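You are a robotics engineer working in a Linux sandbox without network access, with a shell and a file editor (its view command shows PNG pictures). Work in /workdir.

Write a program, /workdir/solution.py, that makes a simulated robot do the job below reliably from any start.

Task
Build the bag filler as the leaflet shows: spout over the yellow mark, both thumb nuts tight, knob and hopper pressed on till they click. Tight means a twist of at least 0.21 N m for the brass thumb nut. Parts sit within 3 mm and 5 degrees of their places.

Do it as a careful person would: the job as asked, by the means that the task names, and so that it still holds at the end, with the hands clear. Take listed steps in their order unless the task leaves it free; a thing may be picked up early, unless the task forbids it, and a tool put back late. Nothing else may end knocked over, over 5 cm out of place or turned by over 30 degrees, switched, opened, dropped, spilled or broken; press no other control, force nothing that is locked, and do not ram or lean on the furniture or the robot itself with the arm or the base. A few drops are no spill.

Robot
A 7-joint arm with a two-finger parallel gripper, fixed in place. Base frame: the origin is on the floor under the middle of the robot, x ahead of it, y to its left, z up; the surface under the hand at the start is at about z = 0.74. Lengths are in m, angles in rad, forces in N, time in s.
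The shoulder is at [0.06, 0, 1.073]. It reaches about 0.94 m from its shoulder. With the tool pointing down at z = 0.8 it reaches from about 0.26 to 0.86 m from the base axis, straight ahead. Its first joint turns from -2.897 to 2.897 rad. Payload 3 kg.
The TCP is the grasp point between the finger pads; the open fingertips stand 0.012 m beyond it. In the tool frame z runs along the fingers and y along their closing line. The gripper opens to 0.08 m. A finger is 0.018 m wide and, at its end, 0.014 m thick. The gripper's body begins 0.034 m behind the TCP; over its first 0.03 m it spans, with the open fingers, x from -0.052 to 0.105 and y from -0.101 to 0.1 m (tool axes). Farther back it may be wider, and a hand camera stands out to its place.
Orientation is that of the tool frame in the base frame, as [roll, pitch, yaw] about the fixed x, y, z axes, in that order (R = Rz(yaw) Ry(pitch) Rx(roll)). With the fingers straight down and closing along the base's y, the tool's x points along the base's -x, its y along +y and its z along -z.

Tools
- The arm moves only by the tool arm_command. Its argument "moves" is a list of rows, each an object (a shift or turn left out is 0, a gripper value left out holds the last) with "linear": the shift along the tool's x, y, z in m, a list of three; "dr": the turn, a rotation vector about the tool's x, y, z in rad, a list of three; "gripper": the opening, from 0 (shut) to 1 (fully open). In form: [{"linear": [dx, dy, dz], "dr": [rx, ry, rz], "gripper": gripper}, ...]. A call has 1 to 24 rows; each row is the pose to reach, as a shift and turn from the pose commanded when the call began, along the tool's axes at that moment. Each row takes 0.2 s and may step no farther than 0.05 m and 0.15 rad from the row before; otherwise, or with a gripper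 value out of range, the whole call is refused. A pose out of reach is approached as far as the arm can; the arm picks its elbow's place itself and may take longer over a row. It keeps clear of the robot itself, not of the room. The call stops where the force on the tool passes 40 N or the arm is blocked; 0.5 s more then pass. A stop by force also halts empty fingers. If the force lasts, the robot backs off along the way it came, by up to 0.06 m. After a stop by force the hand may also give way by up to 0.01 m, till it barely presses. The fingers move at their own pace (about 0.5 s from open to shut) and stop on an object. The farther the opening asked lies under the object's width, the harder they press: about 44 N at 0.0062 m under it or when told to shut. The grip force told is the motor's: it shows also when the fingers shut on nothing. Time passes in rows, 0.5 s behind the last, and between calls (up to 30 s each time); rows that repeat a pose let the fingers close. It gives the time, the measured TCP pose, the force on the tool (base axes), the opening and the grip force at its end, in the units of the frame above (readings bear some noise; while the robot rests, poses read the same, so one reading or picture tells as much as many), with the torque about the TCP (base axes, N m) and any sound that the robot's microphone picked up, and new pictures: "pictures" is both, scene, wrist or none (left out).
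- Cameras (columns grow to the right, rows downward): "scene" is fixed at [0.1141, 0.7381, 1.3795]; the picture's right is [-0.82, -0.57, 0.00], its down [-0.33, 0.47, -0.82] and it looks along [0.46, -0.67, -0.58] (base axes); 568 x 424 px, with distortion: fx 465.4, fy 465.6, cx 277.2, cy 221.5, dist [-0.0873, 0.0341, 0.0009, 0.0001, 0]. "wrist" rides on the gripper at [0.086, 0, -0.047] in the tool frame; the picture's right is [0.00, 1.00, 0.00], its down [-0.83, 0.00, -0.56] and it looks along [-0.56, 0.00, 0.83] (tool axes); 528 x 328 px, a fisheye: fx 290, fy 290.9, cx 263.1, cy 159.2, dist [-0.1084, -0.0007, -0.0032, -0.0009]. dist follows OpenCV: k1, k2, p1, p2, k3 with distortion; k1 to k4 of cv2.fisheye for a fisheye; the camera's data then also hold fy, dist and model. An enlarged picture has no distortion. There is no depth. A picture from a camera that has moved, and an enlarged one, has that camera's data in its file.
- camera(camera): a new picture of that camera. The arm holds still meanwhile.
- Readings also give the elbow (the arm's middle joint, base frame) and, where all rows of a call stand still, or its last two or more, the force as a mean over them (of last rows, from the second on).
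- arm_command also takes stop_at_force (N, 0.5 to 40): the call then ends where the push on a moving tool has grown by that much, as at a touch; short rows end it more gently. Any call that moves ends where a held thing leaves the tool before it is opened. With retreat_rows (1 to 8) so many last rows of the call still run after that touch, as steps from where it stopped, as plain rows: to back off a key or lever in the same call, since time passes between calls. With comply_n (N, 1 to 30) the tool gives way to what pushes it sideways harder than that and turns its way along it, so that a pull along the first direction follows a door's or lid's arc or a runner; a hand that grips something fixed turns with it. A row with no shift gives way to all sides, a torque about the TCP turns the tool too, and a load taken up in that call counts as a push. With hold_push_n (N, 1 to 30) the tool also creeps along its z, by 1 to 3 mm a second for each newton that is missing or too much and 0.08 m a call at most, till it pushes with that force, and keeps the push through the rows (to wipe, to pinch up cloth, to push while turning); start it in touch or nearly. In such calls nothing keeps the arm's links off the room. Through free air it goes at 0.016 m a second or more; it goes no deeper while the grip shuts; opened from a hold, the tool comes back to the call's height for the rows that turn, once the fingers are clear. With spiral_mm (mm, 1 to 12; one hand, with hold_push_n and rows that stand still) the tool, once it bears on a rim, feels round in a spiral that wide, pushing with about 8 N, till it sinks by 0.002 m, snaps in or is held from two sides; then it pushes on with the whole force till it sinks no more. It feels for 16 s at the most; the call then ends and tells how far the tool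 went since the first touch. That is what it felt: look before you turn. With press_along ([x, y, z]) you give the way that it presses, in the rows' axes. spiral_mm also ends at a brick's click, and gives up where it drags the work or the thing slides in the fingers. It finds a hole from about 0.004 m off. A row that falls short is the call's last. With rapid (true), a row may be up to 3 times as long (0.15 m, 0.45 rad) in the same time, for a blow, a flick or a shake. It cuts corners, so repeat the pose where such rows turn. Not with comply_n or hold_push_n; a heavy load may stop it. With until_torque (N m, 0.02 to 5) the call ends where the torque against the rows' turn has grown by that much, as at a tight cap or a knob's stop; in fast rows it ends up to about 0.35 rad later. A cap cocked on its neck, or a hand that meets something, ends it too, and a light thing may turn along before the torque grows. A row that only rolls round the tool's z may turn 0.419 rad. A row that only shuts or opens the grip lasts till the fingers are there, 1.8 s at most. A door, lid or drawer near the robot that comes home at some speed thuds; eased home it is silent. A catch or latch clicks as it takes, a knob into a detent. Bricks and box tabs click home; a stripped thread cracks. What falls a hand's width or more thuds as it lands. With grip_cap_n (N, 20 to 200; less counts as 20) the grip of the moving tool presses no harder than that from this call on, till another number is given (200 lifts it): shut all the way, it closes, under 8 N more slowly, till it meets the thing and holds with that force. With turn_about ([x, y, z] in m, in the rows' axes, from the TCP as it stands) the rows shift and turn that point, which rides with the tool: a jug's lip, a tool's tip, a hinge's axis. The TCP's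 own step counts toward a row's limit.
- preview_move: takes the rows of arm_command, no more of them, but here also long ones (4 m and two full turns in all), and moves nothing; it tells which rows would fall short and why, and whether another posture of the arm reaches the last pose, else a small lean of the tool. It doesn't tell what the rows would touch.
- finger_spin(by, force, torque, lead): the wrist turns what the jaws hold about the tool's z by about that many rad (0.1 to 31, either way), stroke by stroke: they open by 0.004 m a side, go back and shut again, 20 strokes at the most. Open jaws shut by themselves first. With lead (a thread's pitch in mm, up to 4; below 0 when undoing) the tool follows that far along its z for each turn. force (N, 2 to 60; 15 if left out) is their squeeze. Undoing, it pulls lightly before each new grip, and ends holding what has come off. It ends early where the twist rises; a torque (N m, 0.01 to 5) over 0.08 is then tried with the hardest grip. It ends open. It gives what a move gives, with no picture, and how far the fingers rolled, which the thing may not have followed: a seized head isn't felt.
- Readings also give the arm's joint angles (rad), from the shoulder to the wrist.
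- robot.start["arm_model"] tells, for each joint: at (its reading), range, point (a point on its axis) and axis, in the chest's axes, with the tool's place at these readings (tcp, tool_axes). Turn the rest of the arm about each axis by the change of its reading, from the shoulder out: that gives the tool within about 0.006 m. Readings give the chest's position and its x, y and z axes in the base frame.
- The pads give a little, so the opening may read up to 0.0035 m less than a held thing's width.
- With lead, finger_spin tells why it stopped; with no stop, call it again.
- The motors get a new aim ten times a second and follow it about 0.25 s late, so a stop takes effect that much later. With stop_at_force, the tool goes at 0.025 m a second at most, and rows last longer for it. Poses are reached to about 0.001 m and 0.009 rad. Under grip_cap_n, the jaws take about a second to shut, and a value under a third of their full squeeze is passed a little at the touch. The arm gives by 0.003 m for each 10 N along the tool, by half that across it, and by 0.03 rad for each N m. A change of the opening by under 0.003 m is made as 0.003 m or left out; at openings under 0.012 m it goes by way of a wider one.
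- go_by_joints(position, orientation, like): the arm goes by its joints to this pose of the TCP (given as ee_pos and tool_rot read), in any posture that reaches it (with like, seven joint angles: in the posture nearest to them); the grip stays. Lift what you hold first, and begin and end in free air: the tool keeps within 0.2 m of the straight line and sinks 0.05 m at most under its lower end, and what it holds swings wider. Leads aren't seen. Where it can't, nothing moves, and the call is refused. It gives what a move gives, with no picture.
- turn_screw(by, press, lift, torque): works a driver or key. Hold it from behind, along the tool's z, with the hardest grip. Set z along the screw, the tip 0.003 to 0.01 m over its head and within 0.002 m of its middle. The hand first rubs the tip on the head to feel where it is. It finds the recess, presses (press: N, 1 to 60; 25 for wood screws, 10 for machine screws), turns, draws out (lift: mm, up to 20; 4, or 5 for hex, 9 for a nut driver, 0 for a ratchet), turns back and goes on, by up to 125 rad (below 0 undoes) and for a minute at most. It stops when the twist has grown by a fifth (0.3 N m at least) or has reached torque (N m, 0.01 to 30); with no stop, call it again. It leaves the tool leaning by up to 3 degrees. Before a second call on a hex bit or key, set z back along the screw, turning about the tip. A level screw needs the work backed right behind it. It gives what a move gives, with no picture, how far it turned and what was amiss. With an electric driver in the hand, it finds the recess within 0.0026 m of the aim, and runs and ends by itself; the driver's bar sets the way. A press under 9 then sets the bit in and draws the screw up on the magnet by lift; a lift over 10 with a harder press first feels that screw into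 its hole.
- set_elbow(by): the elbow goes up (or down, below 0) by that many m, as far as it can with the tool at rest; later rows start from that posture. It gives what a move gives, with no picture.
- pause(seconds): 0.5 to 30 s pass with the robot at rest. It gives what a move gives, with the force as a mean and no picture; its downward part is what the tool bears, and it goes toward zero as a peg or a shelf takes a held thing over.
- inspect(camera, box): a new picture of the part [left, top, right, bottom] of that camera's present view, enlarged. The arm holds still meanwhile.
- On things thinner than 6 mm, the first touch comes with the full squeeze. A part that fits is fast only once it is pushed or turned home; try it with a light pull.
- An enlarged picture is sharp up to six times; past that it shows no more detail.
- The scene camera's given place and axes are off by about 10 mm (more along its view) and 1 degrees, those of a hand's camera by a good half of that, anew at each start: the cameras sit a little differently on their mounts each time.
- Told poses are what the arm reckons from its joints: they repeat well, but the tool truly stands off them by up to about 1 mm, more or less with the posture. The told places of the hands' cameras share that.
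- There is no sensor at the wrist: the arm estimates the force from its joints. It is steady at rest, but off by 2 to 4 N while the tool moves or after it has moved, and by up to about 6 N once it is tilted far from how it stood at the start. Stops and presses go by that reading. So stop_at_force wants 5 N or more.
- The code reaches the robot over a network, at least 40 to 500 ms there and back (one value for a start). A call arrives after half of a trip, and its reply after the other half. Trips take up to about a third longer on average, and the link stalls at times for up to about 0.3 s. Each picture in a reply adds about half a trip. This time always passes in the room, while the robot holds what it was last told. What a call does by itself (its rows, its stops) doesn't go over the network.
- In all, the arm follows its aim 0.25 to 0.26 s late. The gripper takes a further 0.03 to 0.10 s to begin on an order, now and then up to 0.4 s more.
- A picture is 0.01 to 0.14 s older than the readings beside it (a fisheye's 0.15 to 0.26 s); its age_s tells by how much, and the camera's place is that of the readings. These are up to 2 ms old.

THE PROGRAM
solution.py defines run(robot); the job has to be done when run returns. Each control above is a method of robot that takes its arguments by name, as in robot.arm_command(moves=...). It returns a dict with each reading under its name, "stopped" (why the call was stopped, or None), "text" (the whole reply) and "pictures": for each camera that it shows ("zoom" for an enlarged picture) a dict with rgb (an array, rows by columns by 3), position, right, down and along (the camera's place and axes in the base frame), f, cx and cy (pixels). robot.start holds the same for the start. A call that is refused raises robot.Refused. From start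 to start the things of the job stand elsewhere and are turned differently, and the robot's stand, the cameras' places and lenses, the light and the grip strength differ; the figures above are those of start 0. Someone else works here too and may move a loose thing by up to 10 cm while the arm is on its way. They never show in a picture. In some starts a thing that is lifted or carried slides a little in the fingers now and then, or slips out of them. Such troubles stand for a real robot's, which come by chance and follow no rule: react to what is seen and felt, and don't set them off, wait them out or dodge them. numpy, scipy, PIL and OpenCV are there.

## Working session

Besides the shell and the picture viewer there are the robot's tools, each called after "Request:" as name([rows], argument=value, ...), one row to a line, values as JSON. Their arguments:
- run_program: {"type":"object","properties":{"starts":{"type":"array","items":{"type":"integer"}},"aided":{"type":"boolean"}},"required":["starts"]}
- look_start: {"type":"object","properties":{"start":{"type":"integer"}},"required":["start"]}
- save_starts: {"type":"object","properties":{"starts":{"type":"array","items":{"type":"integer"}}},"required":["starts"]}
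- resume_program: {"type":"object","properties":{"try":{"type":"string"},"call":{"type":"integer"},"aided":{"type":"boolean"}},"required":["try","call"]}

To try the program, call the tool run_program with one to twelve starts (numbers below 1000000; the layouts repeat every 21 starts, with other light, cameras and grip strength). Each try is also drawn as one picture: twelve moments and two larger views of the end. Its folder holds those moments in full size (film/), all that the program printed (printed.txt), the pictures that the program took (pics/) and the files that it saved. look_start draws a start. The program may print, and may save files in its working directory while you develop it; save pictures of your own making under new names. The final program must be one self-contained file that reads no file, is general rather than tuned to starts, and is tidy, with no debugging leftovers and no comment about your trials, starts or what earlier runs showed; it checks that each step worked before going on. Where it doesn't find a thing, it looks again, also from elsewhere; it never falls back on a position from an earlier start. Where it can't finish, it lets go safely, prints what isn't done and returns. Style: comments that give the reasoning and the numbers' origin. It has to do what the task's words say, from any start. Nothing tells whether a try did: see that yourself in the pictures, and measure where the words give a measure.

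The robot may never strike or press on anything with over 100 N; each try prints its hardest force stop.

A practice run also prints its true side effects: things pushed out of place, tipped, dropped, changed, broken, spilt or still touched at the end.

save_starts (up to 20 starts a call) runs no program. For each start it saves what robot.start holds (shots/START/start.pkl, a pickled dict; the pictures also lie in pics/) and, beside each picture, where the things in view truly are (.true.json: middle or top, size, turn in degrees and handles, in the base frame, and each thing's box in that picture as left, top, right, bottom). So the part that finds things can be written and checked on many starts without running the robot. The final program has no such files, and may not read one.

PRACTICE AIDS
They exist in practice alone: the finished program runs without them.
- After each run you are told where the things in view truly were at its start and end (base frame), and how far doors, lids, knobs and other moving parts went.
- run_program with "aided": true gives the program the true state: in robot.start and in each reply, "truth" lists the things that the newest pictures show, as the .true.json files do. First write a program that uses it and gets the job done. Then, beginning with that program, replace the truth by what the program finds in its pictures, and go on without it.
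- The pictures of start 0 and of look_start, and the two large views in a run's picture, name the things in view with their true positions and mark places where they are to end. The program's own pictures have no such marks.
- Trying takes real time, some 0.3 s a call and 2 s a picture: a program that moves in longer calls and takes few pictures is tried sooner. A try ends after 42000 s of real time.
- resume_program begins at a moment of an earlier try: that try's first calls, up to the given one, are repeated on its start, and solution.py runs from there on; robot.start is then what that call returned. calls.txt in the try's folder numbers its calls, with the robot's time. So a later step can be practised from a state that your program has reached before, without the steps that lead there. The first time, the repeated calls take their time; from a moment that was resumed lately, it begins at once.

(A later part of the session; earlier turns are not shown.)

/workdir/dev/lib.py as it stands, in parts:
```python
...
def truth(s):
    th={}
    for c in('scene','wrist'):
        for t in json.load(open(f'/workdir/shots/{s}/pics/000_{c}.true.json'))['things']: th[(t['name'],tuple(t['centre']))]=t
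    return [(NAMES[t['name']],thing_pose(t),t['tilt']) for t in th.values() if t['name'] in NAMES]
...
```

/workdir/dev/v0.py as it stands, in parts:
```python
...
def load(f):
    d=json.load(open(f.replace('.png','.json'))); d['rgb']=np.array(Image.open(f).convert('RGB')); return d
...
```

```bash
cd /workdir && cat src/60_job.py src/70_mount.py
```

```text
# ---------------------------------------------------------------------------------------------
# The workplace: what is where, and getting about in it
# ---------------------------------------------------------------------------------------------

CRUISE = TABLE + ROD_TOP + 18 * MM   # nothing hangs lower than this on the way
SURVEY_HEIGHT = 1.08                 # the fingertips pass 70 mm over the leaning leaflets
SURVEY_BOX = [113, 0, 413, 300]      # 60 degrees across: neighbouring views overlap by half

# Turn from the azimuth, pitch, height over the mark and distance back from it. Turns round the
# tool's axis tell the camera's place, and different heights tell its direction.
CALIBRATION_POSES = [(0, 0.3, 0.28, 0), (0, 0, 0.2, 0.05), (0, -0.2, 0.25, 0.12), (-1.5, 0, 0.2, 0.03),
                     (-1.5, 0, 0.34, 0.03), (1.5, 0, 0.34, 0.03), (1.5, 0, 0.2, 0.03), (3, 0, 0.2, 0), (3, 0, 0.32, 0)]


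class Trouble(Exception):
    """Something is not as the plan has it."""


class Workplace:
    def __init__(self, robot):
        self.arm = Arm(robot)
        self.loose = []                   # parts still to be mounted
        self.built = []                   # the base and all that is on it
        self.doubted = []                 # parts that a closer look did not bear out
        self.clutter = np.zeros((0, 3))   # points on everything else
        self.bare = np.zeros((0, 2))      # level places with bare table round them
        self.held = self.grasp = None     # the part in the fingers, and the tool's pose in its frame
        self.held_width = 0.0
        self.surveys = 0

    def things(self, without=None):
        return [thing for thing in self.loose + self.built if thing not in (without, self.held)]

    def obstacles(self, near, without=None, radius=0.3):
        points = np.vstack([self.clutter] + [thing.points() for thing in self.things(without)])
        return points[np.linalg.norm(points[:, :2] - near[:2, 3], axis=1) < radius]

    def load_boxes(self):
        """Boxes round the fingers and what they hold."""
        boxes = list(finger_boxes(self.arm.width))
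        if self.held:
            points = carry(inv(self.grasp), self.held.shape.cloud)
            points = np.vstack([points, points * [1, -1, 1]])
            boxes.append([points.min(0), points.max(0)])
        return np.array(boxes)

    def room(self, tool):
        points = self.obstacles(tool)
        return min(body_gap(tool, points), gap(tool, self.load_boxes(), points))

    def route(self, target, stretch):
        """Straight up, over everything, and straight down to the target."""
        start = self.arm.aim
        stations = [start, target]
        if apart(start, target) > 0.03 or np.linalg.norm(as_six(inv(start) @ target)[3:]) > 0.15:
            way = swing(start, target, 0)
            corners = box_corners(np.vstack([self.load_boxes(), BODY_BOXES]))
            height = max(CRUISE - min(carry(tool, corners)[:, 2].min() for tool in way), min(start[2, 3], target[2, 3]))
            while height < 1.15 and any(self.room(drawn_in(lifted(tool, height))) < AMPLE_ROOM for tool in way):
                height += 0.02
            heights = np.linspace(max(height, start[2, 3]), max(height, target[2, 3]), len(way))
            stations[1:1] = [lifted(tool, z) for tool, z in zip(way, heights)]
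        path = [tool for a, b in zip(stations, stations[1:]) for tool in line(a, b)]
        # Close to its two ends the way may be as far out as they are.
        ends = [(end[2, 3], posture(end).stretch, end) for end in (start, target)]
        path = [drawn_in(tool, max([stretch] + [far + MM - 0.3 * max(0, tool[2, 3] - z - 0.05) - apart(tool, end)
                                                for z, far, end in ends])) for tool in path]
        return [tool for a, b in zip([start] + path, path) for tool in line(a, b, 0.049)]

    def travel(self, target):
        """Where a row falls short, the rest of the way is taken nearer to the shoulder."""
        for stretch in EASY_STRETCH - np.array([0, 0.02, 0.04]):
            arrived = self.arm.follow(self.route(target, stretch), rest=2)
            self.feel_for_part()
            if arrived:
                return
            if self.arm.reply["stopped"]:
                break
        raise Trouble("the arm was stopped on its way")

    def feel_for_part(self):
        """Empty jaws shut all the way."""
        if self.held and self.arm.width < 0.4 * self.held_width - 0.2 * MM:
            kind, self.held = self.held.kind, None
            raise Trouble(f"the {kind} slipped out of the fingers")

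    # ----- Looking from near by -----

    def occluders(self, thing, tool):
        others = [other for other in self.things(thing) if apart(other.pose, thing.pose) < 0.25]
        if self.held and self.held is not thing:
            others.append(Thing(self.held.kind, tool @ inv(self.grasp)))
        return others

    def viewpoint(self, thing, like):
        """A free pose, much like the given one, that shows as much of the thing's edges as can be."""
        distance = 0.16 + 0.45 * (thing.shape.high - thing.shape.low).max()
        options = []
        # The camera looks 0.6 rad off the tool's axis. Past a held plate it has to look sideways.
        for twist, pitch, aside, farther in itertools.product(np.arange(-3, 5) * np.pi / 4, (pitch_of(like), -0.3, 0, 0.4),
                                                              (0, -0.7, 0.7), (1, 1.35)):
            sight = unit(np.array([-0.5, aside, 0.87])) * distance * farther + self.arm.mount[:3, 3]
            options.append((0.15 * abs(twist) + 0.5 * abs(pitch - pitch_of(like)) + 0.3 * abs(aside) + 0.3 * (farther - 1),
                            hand_pose(thing.middle(), yaw_of(like) + twist, pitch) @ shift(*-sight)))
        best, least = None, np.inf
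        for cost, tool in sorted(options, key=lambda option: option[0]):
            if cost >= least:
                break
            if reachable(tool, EASY_STRETCH) and self.room(tool) > AMPLE_ROOM:
                view = self.arm.view_from(tool)
                seen = len(outline(view, thing.shape, thing.pose, self.occluders(thing, tool))[0])
                cost += 2 * (1 - seen / len(thing.shape.edges((inv(thing.pose) @ view.pose)[:3, 3])[0]))
                if cost < least:
                    best, least = tool, cost
        if best is None:
            raise Trouble(f"there is no view of the {thing.kind}")
        return best

    def picture_of(self, thing, margin=8 * MM):
        """Takes in the edges that show from here, and a margin round them."""
        arm = self.arm
        edges = outline(arm.view_from(arm.pose), thing.shape, thing.pose, self.occluders(thing, arm.pose))[0]
        points = carry(thing.pose, edges if len(edges) else thing.shape.corners)
        return arm.picture(arm.box_round(np.vstack([points + margin * way for way in (*np.eye(3), *-np.eye(3))])))

    def measure(self, thing, views, across, up=0.0, degrees=0.0):
        """Fits a thing at rest within so many mm and degrees; returns pose and support."""
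        if thing.kind not in PLATES + ("base",) and abs(thing.pose[2, 2]) > 0.9:
            degrees = 0
        return fit(views, thing.shape, thing.pose, spans(across, across, up, yaw=degrees),
                   others=self.occluders(thing, self.arm.pose), frame=shift(*thing.middle()))

    def move_base(self, place):
        change = place @ inv(self.built[0].pose)
        for thing in self.built:
            thing.pose = change @ thing.pose

    # ----- Looking round -----

    def ring(self, radius, pitch, first, last):
        angles = np.linspace(first, last, int((last - first) / 0.36) + 2)
        if azimuth(self.arm.aim[:3, 3]) > angles.mean():
            angles = angles[::-1]
        views = []
        for angle in angles:
            self.travel(drawn_in(around(radius, angle, SURVEY_HEIGHT, pitch)))
            views.append(self.arm.picture(SURVEY_BOX))
        return views

    def calibrate(self, base):
        self.built = [Thing("base", base)]
        mark = Thing("mark", base @ MARK_ON_BASE)
        views = []
        for twist, pitch, height, back in CALIBRATION_POSES:
            yaw = azimuth(mark.pose[:3, 3]) + twist
            self.travel(drawn_in(hand_pose(carry(level(*mark.pose[:3, 3], yaw), [-back, 0, height]), yaw, pitch)))
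            views.append(self.picture_of(mark, 25 * MM))
        solution = calibrate(views, base)
        if solution is None:
            self.built = []
            raise Trouble("the yellow mark is not where it seemed to be")
        self.arm.mount_error, self.built[0].pose = solution

    def look_round(self):
        """Finds the base, all parts that aren't on it yet and the clutter; each time from other places.

        The inner ring of views covers the whole table. The outer one looks steeply at its far
        half, beside and behind the base, where small parts stand in front of the leaflet.
        """
        odd, wider = self.surveys % 2, 0.1 * min(self.surveys, 3)
        self.surveys += 1
        self.arm.fingers(FULL_OPENING)
        views = self.ring(0.42 + 0.06 * odd, 0.25 + 0.1 * odd, -1.3 - wider, 1.5 + wider / 2)
        base = find_base(Survey(views), self.built)
        if not self.built:
            if base is None:
                raise Trouble("the base is not to be seen")
            self.calibrate(base)
            views = [self.arm.view_from(None, view) for view in views]
        elif base is not None and apart(base, self.built[0].pose) > 4 * MM:
            self.move_base(base)
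        towards = azimuth(self.built[0].pose[:3, 3])
        views += self.ring(0.7 - 0.05 * odd, 0.2, towards - 1.1 - wider, towards + 0.6 + wider)
        survey = Survey(views)
        self.loose = []
        for kind in filter(GRIPS.get, LOOKS):
            missing = sum(step.kind == kind for step in STEPS[len(self.built) - 1:])
            if missing:
                self.loose += find_parts(survey, kind, missing, self.things(), self.doubted)
        self.clutter, self.bare = clutter_of(survey.surfaces(), self.things()), survey.bare

# ---------------------------------------------------------------------------------------------
# The job
# ---------------------------------------------------------------------------------------------

TIGHT = 0.4      # N m: the 0.21 asked for, plus the 0.19 by which the reading wanders
ATTEMPTS = 5     # for each step


class Job(Workplace):
    def __init__(self, robot):
        super().__init__(robot)
        self.first_sight = self.first_support = None   # of the held part, right after the grip
        self.unfastened = False                        # the last part has yet to be screwed or pressed

    # ----- Picking and setting down -----

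    def see_in_hand(self, expected, may_have_moved):
        """The part's pose in the tool's frame. The pads centre it, but it can slide and tip.

        A round part's tilt is hard to see, so a change has to fit clearly better than none.
        """
        part, tool = self.held, self.arm.pose
        part.pose = tool @ expected
        views = [self.picture_of(part, 12 * MM)]
        twist = 0.7 * (part.kind in PLATES)
        found, support = fit(views, part.shape, part.pose, spans(1.5, 1, 1.5, yaw=twist),
                             spans(0.5, 0.5, 0.5, pitch=0.2, yaw=twist), frame=tool)
        if may_have_moved:
            for reach in (6, 16):
                other, rival = fit(views, part.shape, part.pose, spans(reach, 1, reach, pitch=reach, yaw=twist), frame=tool)
                if rival > support + 0.12:
                    found, support = other, rival
        return inv(tool) @ found, support

    def follow_slide(self):
        """Corrects the grasp by what the part has moved since it was gripped; True if it has.

        Comparing with the first sight cancels the fit's bias along the line of sight.
        """
        seen, support = self.see_in_hand(self.first_sight, True)
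        change = inv(self.first_sight) @ seen
        corners = self.held.shape.corners
        moved = np.linalg.norm(carry(change, corners) - corners, axis=1).max() > 1.2 * MM
        say("slide", as_six(seen @ inv(self.first_sight)) * 1e3, support, moved)  # DEV
        if support < 0.55 * self.first_support:
            raise Trouble(f"the {self.held.kind} is no longer as it was gripped")
        if moved:
            self.grasp, self.first_sight = inv(change) @ self.grasp, seen
        return moved

    def pick(self, part, plan):
        arm = self.arm
        part.pose = plan.pick @ inv(plan.grasp)
        rise = part.points()[:, 2].max() + 35 * MM - plan.pick[2, 3]
        arm.fingers(plan.opening)
        self.travel(lifted(plan.pick, rise))
        found, support = self.measure(part, [self.picture_of(part, 10 * MM)], 6, degrees=4)
        say("hover", (found - part.pose)[:3, 3] * 1e3, support, part.points()[:, 2].min())  # DEV
        if support < 0.5:
            self.doubted.append(part)
            raise Trouble(f"the {part.kind} is not where it was seen")
        part.pose = found
        tool = part.pose @ plan.grasp
        if arm.probe(lifted(tool, 15 * MM), 12 * MM):
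            arm.settle(lifted(tool, 15 * MM))
            arm.probe(tool, 4 * MM)
        if np.linalg.norm((arm.pose - tool)[:3, 3]) > 2.5 * MM:
            raise Trouble(f"the fingers did not get round the {part.kind}")
        arm.fingers(0, grip_cap_n=30 if part.kind == "hopper" else 200)   # its wall is thin plastic
        say("grip", arm.width * 1e3, arm.reply["gripper_force"], arm.reply["force"], as_six(inv(tool) @ arm.pose) * 1e3)  # DEV
        if abs(arm.width - GRIPS[part.kind].width * MM + MM) > 3.5 * MM or arm.width < 0.5 * MM:
            arm.fingers(plan.opening)
            self.doubted.append(part)
            raise Trouble(f"what the fingers felt was not the {part.kind}")
        # Where the hand stands off its aim, the part lies that much off, unless the pads centre it.
        self.grasp = plan.grasp @ nudge(as_six(inv(tool) @ arm.pose) * [1, 0, 1, 0, 1, 0])
        self.held, self.held_width = part, arm.width
        self.first_sight, self.first_support = self.see_in_hand(inv(self.grasp), False)
        say("first", as_six(self.first_sight @ self.grasp) * 1e3, self.first_support)  # DEV
        arm.move(lifted(tool, 30 * MM), 10 * MM)   # slowly off a peg (22 mm high) that it may stand on
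        self.feel_for_part()

    def let_go(self):
        self.arm.fingers(GRIPS[self.held.kind].width * MM + PLAY + 2 * MM)
        self.held = None
        self.arm.move(lifted(self.arm.aim, 30 * MM), 15 * MM)

    def free_places(self, part):
        """Upright poses on the bare table within easy reach; roomy and near ones first."""
        taken, bare = cKDTree(self.obstacles(part.pose, part, 2.0)[:, :2]), cKDTree(self.bare)
        places = []
        for radius, angle in itertools.product(np.arange(0.36, 0.66, 0.04), np.arange(-1.5, 1.5, 0.1)):
            for twist in (0, np.pi / 2) if part.kind in PLATES else (0,):
                place = level(*around(radius, angle, TABLE)[:3, 3], angle + twist)
                ground = carry(place, part.shape.cloud[::7])[:, :2]
                free = taken.query(ground)[0].min()
                if free > 25 * MM and bare.query(ground)[0].max() < 15 * MM:
                    places.append((apart(place, part.pose) - 6 * min(free, 0.11) + abs(radius - 0.5), place))
        return [place for _, place in sorted(places, key=lambda pair: pair[0])]

    def set_down(self, tool):
        part = self.held
        place = tool @ inv(self.grasp)
        self.travel(lifted(tool, 30 * MM))
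        self.follow_slide()
        self.travel(lifted(place, 15 * MM) @ self.grasp)
        self.arm.probe(lifted(place, -MM) @ self.grasp, 2 * MM)
        self.feel_for_part()
        part.pose = place
        self.let_go()

    def put_aside(self, part, suits=lambda moved: True):
        """Stands the part on a free place that suits; False if there is no way to."""
        for place in self.free_places(part)[:12:4]:
            if suits(Thing(part.kind, place)):
                plan = plan_move(part, place, self.obstacles(part.pose, part), self.obstacles(place, part))
                if plan:
                    say("aside", part.kind, place[:3, 3] * 1e3, np.degrees(pitch_of(plan.pick)))  # DEV
                    self.pick(part, plan)
                    self.set_down(plan.place)
                    return True
        return False

    def riders(self, part):
        """The loose things that stand on a part."""
        return [thing for thing in self.loose if thing is not part
                and part.shape.holds(carry(inv(part.pose), thing.pose[:3, 3] - [0, 0, 5 * MM]))]

    def fetch(self, step, goal):
        """Takes up a part for the step. Where no one grasp will do, it is first stood elsewhere."""
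        def plan_for(thing):
            return plan_move(thing, goal, self.obstacles(thing.pose, part), self.obstacles(goal, part), step.most_drop)

        parts = [thing for thing in self.loose if thing.kind == step.kind]
        if not parts:
            raise Trouble(f"no {step.kind} is to be seen")
        # The highest first: that one stands on something, and may be in the other's way.
        part = max(parts, key=lambda thing: round(thing.middle()[2] / 0.003) - apart(thing.pose, goal))
        for rider in self.riders(part):
            if not self.put_aside(rider):
                raise Trouble(f"the {rider.kind} stands on the {part.kind}")
        for _ in range(4):
            plan = plan_for(part)
            if plan:
                say("plan", plan.cost, np.degrees([pitch_of(plan.pick), pitch_of(plan.place)]), plan.drop * 1e3, posture(plan.pick).stretch * 1e3)  # DEV
                self.pick(part, plan)
                return plan
            if not self.put_aside(part, plan_for):
                near = cKDTree(part.points())
                neighbours = sorted(((near.query(thing.points())[0].min(), thing) for thing in self.loose
                                     if thing is not part and not self.riders(thing)), key=lambda pair: pair[0])
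                if not any(self.put_aside(thing) for distance, thing in neighbours[:3] if distance < 0.08):
                    break
        self.doubted.append(part)
        raise Trouble(f"there is no way to grip the {part.kind}")

    # ----- Mounting -----

    def find_host(self, host, like):
        """One view errs by about 1 mm, so a small difference is only taken in part."""
        self.travel(self.viewpoint(host, like))
        found, support = self.measure(host, [self.picture_of(host)], 6, degrees=3)
        change = inv(host.pose) @ found
        say("host", as_six(change) * 1e3, support)  # DEV
        if support < 0.42:
            raise Trouble(f"the {host.kind} is not where it was")
        if np.abs(carry(change, host.shape.corners) - host.shape.corners).max() < 3 * MM:
            found = host.pose @ nudge(0.4 * as_six(change))
        if host is self.built[0]:
            self.move_base(found)
        host.pose = found

    def lower(self, seated, step, drop):
        """Lowers the held part from over its entry; True once it is past that."""
        arm = self.arm
        end = drop or -2 * MM
        inside = max(step.entry - 4 * MM, drop + 1.5 * MM)

        def height():
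            return arm.pose[2, 3] - seated[2, 3]

        if not arm.probe(lifted(seated, step.entry + 4 * MM), 5 * MM):
            return False
        arm.settle(lifted(seated, step.entry + 4 * MM))
        if not arm.probe(lifted(seated, max(step.entry - 7 * MM, end)), 1.5 * MM) and height() > inside:
            self.feel_for_part()
            arm.spiral()
            say("spiral", (arm.pose - seated)[:3, 3] * 1e3)  # DEV
        # From here on the host leads: going on from where it has pushed the hand eases the side load.
        for _ in range(3):
            if not drop + 1.5 * MM < height() <= inside:
                break
            arm.move(lifted(arm.pose, end - height()), 4 * MM, rest=1, stop_at_force=GUARD)
        self.feel_for_part()
        say("down", (arm.pose - seated)[:3, 3] * 1e3, arm.reply["force"])  # DEV
        return height() <= inside

    def set_on(self, step, host, plan):
        seat = inv(host.pose) @ plan.place @ inv(plan.grasp)
        for _ in range(3):
            self.find_host(host, plan.place)
            for _ in range(4):
                self.travel(lifted(host.pose @ seat, step.entry + 20 * MM) @ self.grasp)
                if not self.follow_slide():
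                    break
            if self.lower(host.pose @ seat @ self.grasp, step, plan.drop):
                return self.let_go()
            self.arm.move(lifted(self.arm.aim, 20 * MM), 10 * MM)
        raise Trouble(f"the {step.kind} does not go on")

    def sits(self, part, entry):
        """Looks whether the part is at its seat; a slanting sight shows its height.

        If not, a second view from the side tells where it has caught.
        """
        views = []
        for twist in (0, 1.5):
            self.travel(self.viewpoint(part, hand_pose((0, 0, 0), yaw_of(self.arm.aim) + twist, -0.3)))
            views.append(self.picture_of(part, 8 * MM + twist * entry / 2))
            found, support = self.measure(part, views[-1:], 3, degrees=2)
            say("check", as_six(inv(part.pose) @ found) * 1e3, support)  # DEV
            if support > SOME_SUPPORT and apart(found, part.pose) < 2.8 * MM:
                return True
        found, support = fit(views, part.shape, lifted(part.pose, entry / 2), spans(10, 10, entry / 2 / MM + 4, 8, 8, 3),
                             others=self.occluders(part, self.arm.pose))
        say("caught", as_six(inv(part.pose) @ found) * 1e3, support)  # DEV
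        if support < 0.45:
            raise Trouble(f"the {part.kind} is not on its seat")
        seat, part.pose = part.pose, found
        return np.linalg.norm((found - seat)[:3, 3]) < 3 * MM and found[2, 2] > np.cos(0.07)

    def place(self, step):
        host = next(thing for thing in self.built if thing.kind == step.host)
        for _ in range(3):
            plan = self.fetch(step, host.pose @ step.seat)
            part, self.arm.clicked = self.held, False
            self.set_on(step, host, plan)
            part.pose = host.pose @ step.seat
            if self.sits(part, step.entry):
                self.loose.remove(part)
                self.built.append(part)
                self.unfastened = step.sink > 0
                return
        raise Trouble(f"the {step.kind} keeps catching")

    # ----- Fastening -----

    def screw_down(self, nut, sink):
        """Runs the nut down in long strokes of the wrist, then tightens it.

        The least grip slips round a seated nut before the twist can do harm, so it serves for the
        quick strokes. The tightening is slow, at the full grip, and has to be felt twice running.
        """
        arm = self.arm
        middle = carry(nut.pose, [0, 0, 20 * MM - sink])   # the pads span the wheel all the way down
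        half_stroke, opening = LAST_JOINT[1] - 0.4, GRIPS["nut"].width * MM + 2 * PLAY
        start = hand_pose(middle, azimuth(middle) - LAST_JOINT[0])
        arm.fingers(opening)
        self.travel(lifted(start, 25 * MM))
        arm.settle(lifted(start, 25 * MM))
        if not arm.probe(start, 5 * MM):
            raise Trouble("the fingers did not get round the nut")

        def turn_back(to):
            arm.roll(to - yaw_of(inv(start) @ arm.aim), 0.41, opening)

        def holds_against(twist):
            turn_back(0)
            arm.fingers(0, grip_cap_n=200)
            return not arm.roll(0.9, 0.04, until_torque=twist) and "torque" in arm.reply["stopped"]

        needed = sink / THREAD_PITCH * np.pi / half_stroke
        tight = False
        for stroke in range(1, int(2 * needed)):
            turn_back(-half_stroke)
            free = arm.roll(2 * half_stroke, 0.41, 0, grip_cap_n=20, until_torque=0.3)
            say("stroke", stroke, (arm.pose - start)[:3, 3] * 1e3, arm.width * 1e3, arm.reply["force"], arm.reply["ft_torque"][2])  # DEV
            if arm.width < 25 * MM:
                break
            if stroke > needed - (0 if free else 2):
                # A weak grip may slip before the reading has grown by the whole margin.
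                twist = TIGHT if stroke < needed + 4 else 0.3
                tight = holds_against(twist) and holds_against(twist)
                if tight:
                    break
        arm.fingers(opening)
        arm.move(lifted(arm.aim, 30 * MM), 15 * MM)
        if not tight:
            raise Trouble("the nut does not get tight")

    def press_home(self, part):
        """Presses with the fingertips, shut on the knob and spread on the hopper's rim, till it clicks."""
        arm = self.arm
        opening = 73 * MM if part.kind == "hopper" else 0.0
        touch = carry(part.pose, [0, 0, part.shape.height + 12 * MM])
        obstacles = self.obstacles(part.pose, part)
        tool = min(filter(reachable, (hand_pose(touch, yaw_of(arm.aim) + twist) for twist in np.arange(8) * np.pi / 4)),
                   key=lambda tool: strain(tool, opening, obstacles)[0], default=None)
        if tool is None:
            raise Trouble(f"the {part.kind} is out of reach")
        arm.fingers(opening, grip_cap_n=20)
        self.travel(lifted(tool, 15 * MM))
        arm.settle(lifted(tool, 15 * MM))
        arm.probe(tool, 3 * MM)
        # The arm gives like a spring of 2 to 3 N per mm, so each stage adds some 10 N, up to 45 N.
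        for depth in np.arange(6, 23, 4) * MM:
            if arm.clicked or not arm.move(lifted(tool, -depth), 1.5 * MM, rest=1):
                break
            say("press", (arm.pose - tool)[:3, 3] * 1e3, arm.reply["force"])  # DEV
        arm.move(lifted(tool, 20 * MM), 8 * MM)
        if not arm.clicked:
            raise Trouble(f"the {part.kind} did not click")

    def fasten(self, step):
        part = self.built[-1]
        if part.kind == "nut":
            self.screw_down(part, step.sink)
        elif not self.arm.clicked:
            self.press_home(part)
        before = part.pose
        part.pose = lifted(before, -step.sink)
        try:
            self.unfastened = part.kind == "nut" and not self.sits(part, step.sink)
        finally:
            if self.unfastened:
                part.pose = before
        if self.unfastened:
            raise Trouble("the nut has stuck before its seat")

    # ----- The whole -----

    def free_hand(self):
        """Stands what is held on the table, and leaves the hand open in free air."""
        if self.held:
            part = self.held
            self.arm.move(lifted(self.arm.aim, 20 * MM), 10 * MM)
            for place in self.free_places(part)[:12]:
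                spot = best_place(part.kind, self.grasp, place, self.obstacles(place, part), 0)
                if spot:
                    self.travel(lifted(spot[1], 40 * MM))
                    self.arm.move(lifted(spot[1], -MM), 3 * MM, stop_at_force=GUARD)
                    self.let_go()
                    break
        self.travel(drawn_in(lifted(self.arm.aim, max(0, SURVEY_HEIGHT - self.arm.aim[2, 3]))))

    def steps_left(self):
        return STEPS[max(len(self.built) - 1 - self.unfastened, 0):]

    def build(self):
        """After any trouble the whole workplace is looked over anew."""
        troubles = 0
        while self.steps_left() and troubles < ATTEMPTS:
            step = self.steps_left()[0]
            try:
                if troubles or not self.surveys:
                    self.free_hand()
                    self.look_round()
                if not self.unfastened:
                    self.place(step)
                if self.unfastened:
                    self.fasten(step)
                troubles = 0
            except (Trouble, self.arm.robot.Refused) as trouble:
                print(f"Trouble with the {step.kind}: {trouble}.")
                troubles += 1


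def run(robot):
    job = Job(robot)
    job.build()
    try:
        job.free_hand()
    except (Trouble, robot.Refused) as trouble:
        print(f"The hand could not be put out of the way: {trouble}.")
    left = [step.kind for step in job.steps_left()]
    print(f"Not done: {', '.join(left)}." if left else "The bag filler is built.")
```

```bash
cd /workdir && cat dev/debug.py dev/t_mock.py dev/t_x.py dev/lib.py build.py; cat dev/a.txt dev/b.txt
```

```text
import pickle as _pk, time as _t
_LOG=[]; DBG=[]; _T0=_t.time(); _N=[0]; _SURV=[]
def _f(x):
    if isinstance(x,(str,bool,np.bool_)): return str(x)
    if np.ndim(x): return '['+' '.join(f'{v:.1f}' for v in np.ravel(x))+']'
    return f'{x:.3g}'
def say(*a): print('  ',*map(_f,a),f'#{len(_LOG)-1}',flush=True)
def extra(r):
    keys=('clock','ee_pos','tool_rot','force:','mean force','ft_torque','width','gripper_force','joint angles','elbow','joints allow','chest','truth')
    return ' | '.join(l for l in r['text'].split('\n') if l and not l.startswith(keys))[:420].replace("the force on the tool changed by as much as was asked; the commanded pose now lies on the row's line, as far along as the tool got",'FORCE')
class _Spy:
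    def __init__(s,r): s.r=r; s.start=r.start; s.Refused=r.Refused
    def __getattr__(s,name):
        def call(**k):
            _N[0]+=1; r=getattr(s.r,name)(**k)
            if name not in('inspect','camera'):
                e=extra(r)
                if r.get('stopped') or name!='arm_command' or any(w in e for w in('reach','sound','click','thud','spiral','hear')): print('     >',_N[0],name,e,flush=True)
            return r
        return call
def _pack(v): return dict(png=cv2.imencode('.jpg',v.rgb.astype(np.uint8),[1,97])[1],usable=cv2.imencode('.png',v.usable)[1],focal=v.focal,centre=v.centre,told=v.told,pose=v.pose)
_fit=fit; _QUIET=[0]
def fit(views,shape,guess,spread,sigma=None,others=(),frame=None):
    r=_fit(views,shape,guess,spread,sigma,others,frame)
    kind=[k for k,v in SHAPES.items() if v is shape][0]
    if not _QUIET[0]:
        _LOG.append(dict(kind=kind,guess=guess,spread=spread,sigma=sigma,frame=frame,others=[(o.kind,o.pose) for o in others],found=r[0],support=r[1],views=[_pack(v) for v in views]))
    return r
_surf=Survey.surfaces
def _s(self): _SURV.append([_pack(v) for v in self.views]); return _surf(self)
Survey.surfaces=_s
_look=Workplace.look_round
def _l(self):
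    _QUIET[0]=1
    try: _look(self)
    finally: _QUIET[0]=0
    print('SURVEY',_stamp(self),_f(as_six(self.arm.mount_error)*1e3),' '.join(t.kind[:3]+_f(t.middle()*1e3).replace('.0','') for t in self.things()),flush=True)
Workplace.look_round=_l
def _stamp(j): return f"call {_N[0]} sim {j.arm.reply['clock']:.0f} cpu {_t.process_time():.0f} real {_t.time()-_T0:.0f}"
_STATES={}
_mount=Job.place
def _m(self,step):
    print(step.kind.upper(),_stamp(self),flush=True); a=self.arm
    _STATES[_N[0]]=dict(loose=[(t.kind,t.pose) for t in self.loose],built=[(t.kind,t.pose) for t in self.built],clutter=self.clutter,bare=self.bare,aim=a.aim,mount_error=a.mount_error,told_mount=a.told_mount,surveys=self.surveys,lens=dict(rgb=np.zeros(a.lens.rgb.shape,np.uint8),f=a.lens.focal[0],fy=a.lens.focal[1],cx=a.lens.centre[0],cy=a.lens.centre[1],model='fisheye',dist=a.lens.dist,position=[0,0,0],right=[1,0,0],down=[0,1,0],along=[0,0,1]))
    return _mount(self,step)
Job.place=_m
_run=run; RESUME=None
def run(robot):
    spy=_Spy(robot)
    if RESUME:
        st=_pk.load(open(f'/workdir/runs/{RESUME[0]}/states.pkl','rb'))[RESUME[1]]; _N[0]=RESUME[1]
        spy.start=dict(robot.start,pictures={'wrist':st['lens']}); init=Workplace.__init__
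        def _i(self,r):
            init(self,r); self.loose=[Thing(*t) for t in st['loose']]; self.built=[Thing(*t) for t in st['built']]
            self.clutter,self.bare,self.surveys=st['clutter'],st['bare'],st['surveys']; a=self.arm; a.aim,a.mount_error,a.told_mount=st['aim'],st['mount_error'],st['told_mount']
        Workplace.__init__=_i
    try: _run(spy)
    finally:
        print('END real',round(_t.time()-_T0))
        for n,o in(('fits',_LOG),('states',_STATES),('surveys',_SURV)): _pk.dump(o,open(n+'.pkl','wb'))
exec(open("/workdir/dev/lib.py").read())
import os,resource
VERB=os.environ.get('V')
def say(*a):
    if a[0]=='plan': OUT.append(f"{CUR[0][:3]}{a[2][0]:.0f}/{a[2][1]:.0f}"+(f"d{a[3]:.0f}" if a[3] else ''))
    if a[0]=='aside': OUT.append(f"ASIDE-{a[1][:3]}{a[3]:.0f}")
CUR=[None]; OUT=[]
class R:
    Refused=ZeroDivisionError
    def __init__(s,st): s.start=st; s.T=pose(st['ee_pos'],Rotation.from_euler('xyz',st['tool_rot']).as_matrix()); s.w=.08; s.n=0; s.t=0; s.worst=(1,None); s.far=0
    def arm_command(s,moves,**k):
        assert 1<=len(moves)<=24,len(moves); T0=s.T; s.n+=1; s.t+=.2*len(moves)+.8
        for m in moves:
            T=T0@nudge(np.r_[m.get('linear',[0,0,0]),m.get('dr',[0,0,0])]); d=as_six(inv(s.T)@T)
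            assert np.linalg.norm(d[:3])<=.05 and (np.linalg.norm(d[3:])<=.15 or (np.linalg.norm(d[3:5])<1e-6 and abs(d[5])<.419)),d
            s.T=T; p=posture(T); s.far=max(s.far,p.stretch); assert abs(p.joint7-LAST_JOINT[0])<LAST_JOINT[1]-.1,p.joint7
            if 'gripper' in m: s.w=max(m['gripper']*.08,(GRIPS[CUR[0]].width-1)*MM if m['gripper']==0 else 0)
            g=body_gap(T,JOB.obstacles(T))
            if g<s.worst[0]: s.worst=(round(g,4),CUR[0])
        stop='torque' if k.get('until_torque',0)>=.4 else None
        return dict(ee_pos=s.T[:3,3],tool_rot=Rotation.from_matrix(s.T[:3,:3]).as_euler('xyz'),width=s.w,stopped=stop,text='heard: snap' if s.w<.027 and len(moves)==4 or s.w>.07 else '',force=[0,0,0],ft_torque=[0,0,0],gripper_force=44,clock=s.t)
def fit(views,shape,guess,*a,**k): return guess,.9
_real_pic=Arm.picture
for s in map(int,sys.argv[1:]):
    f=f'/workdir/dev/world{s}.pkl'; T=true_things(s)
    for t in T:
        if t.pose[2,2]<.9: t.pose=level(*t.middle()[:2],.75,yaw_of([x for x in T if x.kind=='top plate'][0].pose)+1.45)@turn(y=np.pi/2)@shift(z=-.0135)
    if not os.path.exists(f):
        if s in STARTS: vs,b=survey_views(s); S=Survey(vs); pickle.dump((clutter_of(S.surfaces(),T),S.bare),open(f,'wb'))
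        else: continue
    cl,bare=pickle.load(open(f,'rb'))
    def look(self): self.surveys+=1; self.built=self.built or [t for t in T if t.kind=='base']; self.loose=[t for t in T if t not in self.built]; self.clutter,self.bare=cl,bare
    Workplace.look_round=look; Arm.picture=lambda s,b:None
    if 'pk' not in globals(): pk=Job.pick; pl=Job.place
    def pick(self,part,plan): CUR[0]=part.kind; pk(self,part,plan)
    def place(self,step): CUR[0]=step.kind; pl(self,step)
    Job.pick=pick; Job.place=place; OUT.clear(); t0=time.time()
    r=R(pickle.load(open(f'/workdir/shots/{s}/start.pkl','rb'))); JOB=Job(r); JOB.build()
    print(s,' '.join(OUT),'| left',len(JOB.steps_left()),'calls',r.n,'sim',round(r.t),'gap',r.worst[0],r.worst[1],'far',round(r.far,3),'cpu',round(time.time()-t0),'MB',resource.getrusage(0).ru_maxrss//1024,flush=True)
from lib import *
from collections import Counter
ims=[]
for s,k in ((4,6),(10,5),(14,2),(18,9)):
    T=true_things(s); cl,bare=pickle.load(open(f'world{s}.pkl','rb'))
    for t in T:
        if t.pose[2,2]<.9: t.pose=level(*t.middle()[:2],.75,yaw_of([x for x in T if x.kind=='top plate'][0].pose)+1.45)@turn(y=np.pi/2)@shift(z=-.0135)
    built=[t for t in T if t.kind=='base']; loose=[t for t in T if t not in built]
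    for st in STEPS[:k]:
        p=max([t for t in loose if t.kind==st.kind],key=lambda t:round(t.middle()[2]/.003)-apart(t.pose,built[0].pose)); loose.remove(p); p.pose=[h for h in built if h.kind==st.host][0].pose@st.seat; built.append(p)
    st=STEPS[k]; part=[t for t in loose if t.kind==st.kind][0]; goal=[h for h in built if h.kind==st.host][0].pose@st.seat
    pts=np.vstack([cl]+[t.points() for t in loose+built if t is not part]); near=lambda P:pts[np.linalg.norm(pts[:,:2]-P[:2,3],axis=1)<.3]
    a,b=near(part.pose),near(goal); pk=[];pl=[]
    for aw,g in grasps(part.kind):
        tag=(round(np.degrees(pitch_of(g))),round(g[0,3]*1e3),round(g[2,3]*1e3),round(yaw_of(g)))
        if best_pick(part,g,a): pk.append(tag)
        if best_place(part.kind,g,goal,b,st.most_drop): pl.append(tag)
    print(s,part.kind,np.round(part.middle(),3),'r',round(np.linalg.norm(part.middle()[:2]-[.06,0]),3),'picks',len(pk),pk[:8],'places',len(pl),pl[:8])
    ims.append(topmap(loose+built,cl))
sheet(ims,cols=2)
import sys,pickle,json,glob,time
sys.path.insert(0,'/workdir')
import build
DBG=[]
for _f in build.files: exec(compile(open(_f).read(),_f,'exec'))
from PIL import Image
np.set_printoptions(linewidth=200,suppress=True,precision=4)
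STARTS=[0,3,4,5,8,10,12,13,14,15,17,18]
NAMES={'brass thumb nut':'nut','filler base':'base','green hopper lid':'lid','green portion slide':'slide','grey top plate':'top plate','hopper':'hopper','long sleeve':'long sleeve','short sleeve':'short sleeve','red slide knob':'knob','steel spout':'spout','white slide bed':'bed'}
def thing_pose(t):
    k=NAMES[t['name']]; T=level(*t['centre'][:2],t['foot_top_z'][0],np.radians(t['yaw']))
    if k=='slide': T=T@shift(0,0.017,0)
    return T
def truth(s):
    th={}
    for c in('scene','wrist'):
        for t in json.load(open(f'/workdir/shots/{s}/pics/000_{c}.true.json'))['things']: th[(t['name'],tuple(t['centre']))]=t
    return [(NAMES[t['name']],thing_pose(t),t['tilt']) for t in th.values() if t['name'] in NAMES]
def data(s): return pickle.load(open(f'/workdir/runs/007_start{s}/log.pkl','rb'))
def loadpic(f):
    d=json.load(open(f.replace('.png','.json'))); d['rgb']=np.array(Image.open(f).convert('RGB')); return d
def draw(view,shape,place,others=(),im=None,col=(0,255,255)):
    if im is None: im=(255*(view.rgb/255)**.7).astype(np.uint8).copy(); im[view.usable==0]=im[view.usable==0]//2+[60,0,0]
    p,n=outline(view,shape,place,others)
    if len(p):
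        for u in view.project(carry(place,p)): cv2.circle(im,(int(u[0]*16),int(u[1]*16)),12,col,-1,cv2.LINE_AA,4)
    return im
def sheet(ims,out='/workdir/pics/m.png',cols=3,scale=1):
    h=max(i.shape[0] for i in ims);w=max(i.shape[1] for i in ims);M=np.zeros((h*((len(ims)+cols-1)//cols),w*cols,3),np.uint8)
    for k,i in enumerate(ims): M[k//cols*h:k//cols*h+i.shape[0],k%cols*w:k%cols*w+i.shape[1]]=i if i.ndim==3 else i[...,None]
    if scale!=1: M=cv2.resize(M,None,fx=scale,fy=scale,interpolation=cv2.INTER_AREA)
    Image.fromarray(M).save(out)
def true_things(s):
    out=[]
    for k,P,t in truth(s):
        if t>45: P=lifted(P,.01)@turn(y=np.pi/2)@shift(z=-.0135)
        out.append(Thing(k,P))
    return out
def topmap(things,cloud=None,sc=600):
    im=np.full((int(.95*sc),int(.95*sc),3),255,np.uint8); b=[t for t in things if t.kind=='base'][0]; a=azimuth(b.pose[:3,3])-.15
    F=turn(z=-a)@shift(-.06); px=lambda p:(np.c_[.45-carry(F,p)[:,1],.98-carry(F,p)[:,0]]*sc).astype(int)
    for r in(.5,.6,.7,.8,.9): cv2.circle(im,(int(.45*sc),int(.98*sc)),int(r*sc),(220,220,220))
    if cloud is not None:
        cloud=cloud[np.argsort(cloud[:,2])]
        for u,c in zip(px(cloud),cv2.applyColorMap(np.clip((cloud[:,2:]-.74)*1000,0,255).astype(np.uint8),cv2.COLORMAP_TURBO)[:,0,::-1]): cv2.circle(im,tuple(u),1,c.tolist(),-1)
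    for t in things:
        for u in px(t.points()): cv2.circle(im,tuple(u),0,(90,90,90))
        cv2.putText(im,t.kind[:3],tuple(px(t.middle()[None])[0]+[6,-6]),0,.4,(255,0,0))
    return im
def load_fits(run):
    L=pickle.load(open(f'/workdir/runs/{run}/fits.pkl','rb'))
    for e in L:
        vs=[]
        for d in e['views']:
            v=View(dict(rgb=cv2.imdecode(d['png'],1),f=d['focal'][0],fy=d['focal'][1],cx=d['centre'][0],cy=d['centre'][1],position=d['told'][:3,3],right=d['told'][:3,0],down=d['told'][:3,1],along=d['told'][:3,2]))
            v.pose=d['pose']; v.usable=cv2.imdecode(d['usable'],0); vs.append(v)
        e['views']=vs; e['others']=[Thing(*o) for o in e['others']]
    return L
def show_fits(run,idx=None,cols=6,size=330,guess=False):
    L=load_fits(run); ims=[]
    for i in (range(len(L)) if idx is None else idx):
        e=L[i]; v=e['views'][-1]; im=draw(v,SHAPES[e['kind']],e['found'],e['others'])
        if guess: draw(v,SHAPES[e['kind']],e['guess'],e['others'],im,(255,0,0))
        k=size/max(im.shape); im=cv2.resize(im,None,fx=k,fy=k,interpolation=cv2.INTER_AREA); cv2.putText(im,f"{i} {e['support']:.2f}",(3,14),0,.5,(255,255,0),1); ims.append(im)
    sheet(ims,cols=cols)
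class _A(Arm):
    def __init__(s,st,m):
        s.clicked=False; s.note(st); s.lens=View(st['pictures']['wrist']); s.told_mount=inv(s.pose)@s.lens.told; s.mount_error=m
def survey_views(s):
    m,b=pickle.load(open('/workdir/dev/cal.pkl','rb'))[s]; a=_A(pickle.load(open(f'/workdir/shots/{s}/start.pkl','rb')),m); vs=[]
    for l in data(s)['log']:
        if l['tag']=='cal': continue
        v=View(l['zoom']); v.pose=v.told@m; vs.append(a.view_from(None,v))
    return vs,b
"""python3 build.py            -> final, lines marked '# DEV' dropped
   python3 build.py extras...  -> dev build"""
import glob,sys
files=sorted(glob.glob('/workdir/src/*.py'))
def source(dev): return '\n'.join(''.join(l for l in open(f) if dev or not l.rstrip().endswith('# DEV')).rstrip('\n')+'\n' for f in files)
if __name__=='__main__':
    s=source(len(sys.argv)>1)
    for extra in sys.argv[1:]: s+='\n\n'+open(extra).read()
    open('/workdir/solution.py','w').write(s); compile(s,'solution.py','exec')
0 lon-0/-0d36 lon-0/-0d36 bed20/20 spo-5/-5d20 sho-25/-25 sho-10/-10 sli15/15 top-0/-0 nut-10/-10 nut-0/-0 kno-5/-5 hop-0/-0 lid-0/-0 | left 0 calls 248 sim 583 gap -0.036 long sleeve far 0.71 cpu 67 MB 102
3 lon-0/-0d36 lon-0/-0d36 bed-0/-0 spo-5/-5d20 sho-0/-0 sho-0/-0 sli-0/-0 top-0/-0 nut-10/-10 nut-0/-0 kno-0/-0 hop-0/-0 lid-0/-0 | left 0 calls 256 sim 600 gap -0.036 long sleeve far 0.694 cpu 49 MB 192
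Trouble with the slide: there is no way to grip the slide.
Trouble with the slide: there is no way to grip the slide.
Trouble with the slide: there is no way to grip the slide.
Trouble with the slide: there is no way to grip the slide.
Trouble with the slide: there is no way to grip the slide.
4 lon-0/-0d36 lon-0/-0d36 bed20/20 spo-5/-5d20 sho-5/-5 sho-10/-10 ASIDE-hop-0 ASIDE-nut-5 | left 7 calls 120 sim 265 gap -0.036 long sleeve far 0.671 cpu 48 MB 200
5 lon-0/-0d36 lon-0/-0d36 bed10/10d25 spo-5/-5d20 sho-5/-5 sho-20/70 sli-0/-0 top-0/-0 nut-10/-10 nut-10/-10 kno-15/-15 hop-0/-0 lid-0/-0 | left 0 calls 256 sim 602 gap -0.036 long sleeve far 0.698 cpu 43 MB 200
8 lon-0/-0d36 lon-0/-0d36 bed-0/-0 spo-5/-5d20 sho-5/-5 sho-0/-0 sli15/15 top-0/-0 nut-0/-0 nut-0/-0 kno-0/-0 hop-0/-0 lid-0/-0 | left 0 calls 252 sim 592 gap -0.036 long sleeve far 0.677 cpu 39 MB 200
Trouble with the short sleeve: there is no way to grip the short sleeve.
Trouble with the short sleeve: there is no way to grip the short sleeve.
Trouble with the short sleeve: there is no way to grip the short sleeve.
Trouble with the short sleeve: there is no way to grip the short sleeve.
Trouble with the short sleeve: there is no way to grip the short sleeve.
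10 lon-0/-0d36 lon-0/-0d36 bed-0/-0 spo-5/-5d20 sho-5/-5 ASIDE-top10 | left 8 calls 92 sim 197 gap -0.036 long sleeve far 0.704 cpu 52 MB 200
12 lon-20/-20d35 lon-0/-0d36 bed5/5 spo-5/-5d20 sho-10/-10 sho-30/-30 sli10/10 top-0/-0 nut-5/-5 nut-5/-5 kno-5/-5 hop-0/-0 lid-0/-0 | left 0 calls 247 sim 578 gap -0.036 long sleeve far 0.712 cpu 48 MB 102
13 lon-0/-0d36 lon-0/-0d36 bed-0/-0 spo10/10d21 sho-10/-10 sho25/25 sli-0/-0 top-0/-0 nut-10/-10 nut-0/-0 kno-0/-0 hop-0/-0 lid-0/-0 | left 0 calls 253 sim 592 gap -0.036 long sleeve far 0.708 cpu 46 MB 191
Trouble with the bed: there is no way to grip the bed.
Trouble with the bed: there is no way to grip the bed.
Trouble with the bed: there is no way to grip the bed.
Trouble with the bed: there is no way to grip the bed.
Trouble with the bed: there is no way to grip the bed.
14 lon-10/-10d36 lon-5/-5d36 ASIDE-sho-0 ASIDE-top-0 ASIDE-top-0 ASIDE-top-0 ASIDE-top-0 ASIDE-top-0 ASIDE-top-0 ASIDE-top-0 ASIDE-top-0 ASIDE-top-0 ASIDE-top-0 ASIDE-top-0 ASIDE-top-0 ASIDE-top-0 ASIDE-top-0 ASIDE-top-0 ASIDE-top-0 ASIDE-top-0 ASIDE-top-0 ASIDE-top-0 | left 11 calls 255 sim 434 gap -0.0362 long sleeve far 0.711 cpu 92 MB 191
15 lon-0/-0d36 lon-10/-10d36 bed-10/-10 spo5/5d20 sho-0/-0 sho-5/-5 sli5/5 top-0/-0 nut-0/-0 nut-0/-0 kno-0/-0 hop-0/-0 lid-0/-0 | left 0 calls 249 sim 587 gap -0.036 long sleeve far 0.708 cpu 38 MB 191
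17 lon-0/-0d36 lon-0/-0d36 bed-0/-0 spo5/5d20 sho-0/-0 sho-0/-0 sli-0/-0 top-0/-0 nut-0/-0 nut-0/-0 kno-0/-0 hop-0/-0 lid-0/-0 | left 0 calls 252 sim 591 gap -0.036 long sleeve far 0.692 cpu 30 MB 196
Trouble with the nut: there is no way to grip the nut.
Trouble with the nut: there is no way to grip the nut.
Trouble with the nut: there is no way to grip the nut.
Trouble with the nut: there is no way to grip the nut.
Trouble with the nut: there is no way to grip the nut.
18 lon-5/-5d36 lon-0/-0d36 bed-0/-0d20 spo-5/-5d20 sho-0/-0 sho-0/-0 ASIDE-sli30 sli-0/-0 top-0/-0 nut-0/-0 | left 4 calls 174 sim 404 gap -0.0362 long sleeve far 0.699 cpu 38 MB 203
```

Request:
save_starts(starts=[25,31,35,39,46,52,56,60])

```text
shots/25: start.pkl, pics/000_scene.true.json, pics/000_wrist.true.json
shots/31: start.pkl, pics/000_scene.true.json, pics/000_wrist.true.json
shots/35: start.pkl, pics/000_scene.true.json, pics/000_wrist.true.json
shots/39: start.pkl, pics/000_scene.true.json, pics/000_wrist.true.json
shots/46: start.pkl, pics/000_scene.true.json, pics/000_wrist.true.json
shots/52: start.pkl, pics/000_scene.true.json, pics/000_wrist.true.json
shots/56: start.pkl, pics/000_scene.true.json, pics/000_wrist.true.json
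shots/60: start.pkl, pics/000_scene.true.json, pics/000_wrist.true.json
```

```bash
cd /workdir/dev && cat > t_y.py <<'E'
from lib import *
for g in ((4,25,46),(10,31,52),(14,35,56),(18,39,60)):
    for s in g:
        st=pickle.load(open(f'/workdir/shots/{s}/start.pkl','rb'))
        print(s,np.round(st['ee_pos'],3),np.round(st['chest position'] if 'chest position' in st else 0,3),' '.join(f"{k[:3]}{P[0,3]*1e3:.0f},{P[1,3]*1e3:.0f},{P[2,3]*1e3:.0f}" for k,P,t in sorted(truth(s),key=lambda x:(x[0],x[1][0,3]))))
E
python3 t_y.py
```

```text
4 [0.452 0.203 1.091] [ 0.    -0.     1.073] bas575,155,740 bed597,343,740 hop742,-59,740 kno741,-183,740 lid410,-109,740 lon753,61,748 lon760,241,748 nut417,144,740 nut689,59,740 sho664,200,740 sho671,261,740 sli606,-11,740 spo684,-204,740 top649,450,740
25 [0.412 0.127 1.024] [ 0.    -0.     1.073] bas575,155,740 bed598,343,740 hop742,-59,740 kno740,-183,740 lid410,-109,740 lon753,61,748 lon760,241,748 nut418,144,740 nut689,59,740 sho664,200,740 sho671,260,740 sli606,-11,740 spo684,-205,740 top649,450,740
46 [0.476 0.092 0.996] [ 0.    -0.     1.073] bas575,155,740 bed598,343,740 hop742,-59,740 kno740,-183,740 lid410,-109,740 lon753,61,748 lon760,241,748 nut418,144,740 nut689,59,740 sho664,200,740 sho671,260,740 sli606,-11,740 spo684,-205,740 top649,450,740
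10 [0.511 0.058 1.044] [-0.    -0.     1.073] bas575,205,740 bed585,432,740 hop790,-119,740 kno681,-148,740 lid494,-183,740 lon758,68,748 lon761,248,748 nut667,133,740 nut699,278,740 sho474,136,740 sho759,466,736 sli528,-9,740 spo655,25,740 top698,516,740
31 [0.455 0.272 1.034] [-0.     0.     1.073] bas575,205,740 bed585,432,740 hop790,-119,740 kno681,-147,740 lid494,-183,740 lon758,69,748 lon761,249,748 nut667,134,740 nut699,279,740 sho473,136,740 sho759,466,736 sli528,-9,740 spo655,25,740 top698,517,740
52 [0.401 0.089 1.024] [0.    0.    1.073] bas575,205,740 bed585,432,740 hop790,-119,740 kno681,-148,740 lid494,-183,740 lon758,68,748 lon761,248,748 nut667,133,740 nut699,278,740 sho474,136,740 sho759,466,736 sli528,-9,740 spo655,25,740 top698,516,740
14 [0.372 0.346 1.029] [-0.     0.     1.073] bas398,559,740 bed306,740,740 hop763,476,740 kno514,566,740 lid661,257,740 lon445,737,748 lon585,624,748 nut349,421,740 nut413,668,740 sho175,757,750 sho658,521,740 sli445,326,740 spo579,473,740 top207,759,740
35 [0.421 0.366 1.069] [-0.     0.     1.073] bas398,559,740 bed305,740,740 hop763,476,740 kno514,566,740 lid661,257,740 lon445,737,748 lon585,624,748 nut349,421,740 nut413,668,740 sho175,757,750 sho658,521,740 sli445,326,740 spo579,473,740 top207,759,740
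56 [0.214 0.468 1.036] [-0.    -0.     1.073] bas398,559,740 bed306,740,740 hop763,476,740 kno514,566,740 lid661,257,740 lon445,737,748 lon585,624,748 nut349,421,740 nut413,668,740 sho175,757,750 sho658,521,740 sli445,326,740 spo579,473,740 top207,759,740
18 [0.529 0.026 1.08 ] [-0.    -0.     1.073] bas541,267,740 bed621,467,740 hop862,-47,740 kno694,37,740 lid697,-84,740 lon772,178,748 lon780,358,748 nut652,275,740 nut788,419,740 sho689,203,740 sho755,103,740 sli570,71,740 spo702,103,740 top570,564,740
39 [ 0.464 -0.012  1.024] [-0.    -0.     1.073] bas541,267,740 bed620,467,740 hop862,-47,740 kno694,37,740 lid697,-84,740 lon772,178,748 lon780,358,748 nut652,276,740 nut788,419,740 sho689,203,740 sho755,104,740 sli570,71,740 spo702,103,740 top570,564,740
60 [0.4   0.307 1.034] [-0.     0.     1.073] bas541,267,740 bed620,467,740 hop862,-47,740 kno694,37,740 lid697,-84,740 lon772,178,748 lon780,358,748 nut652,276,740 nut788,419,740 sho689,203,740 sho755,104,740 sli570,71,740 spo702,103,740 top570,564,740
```

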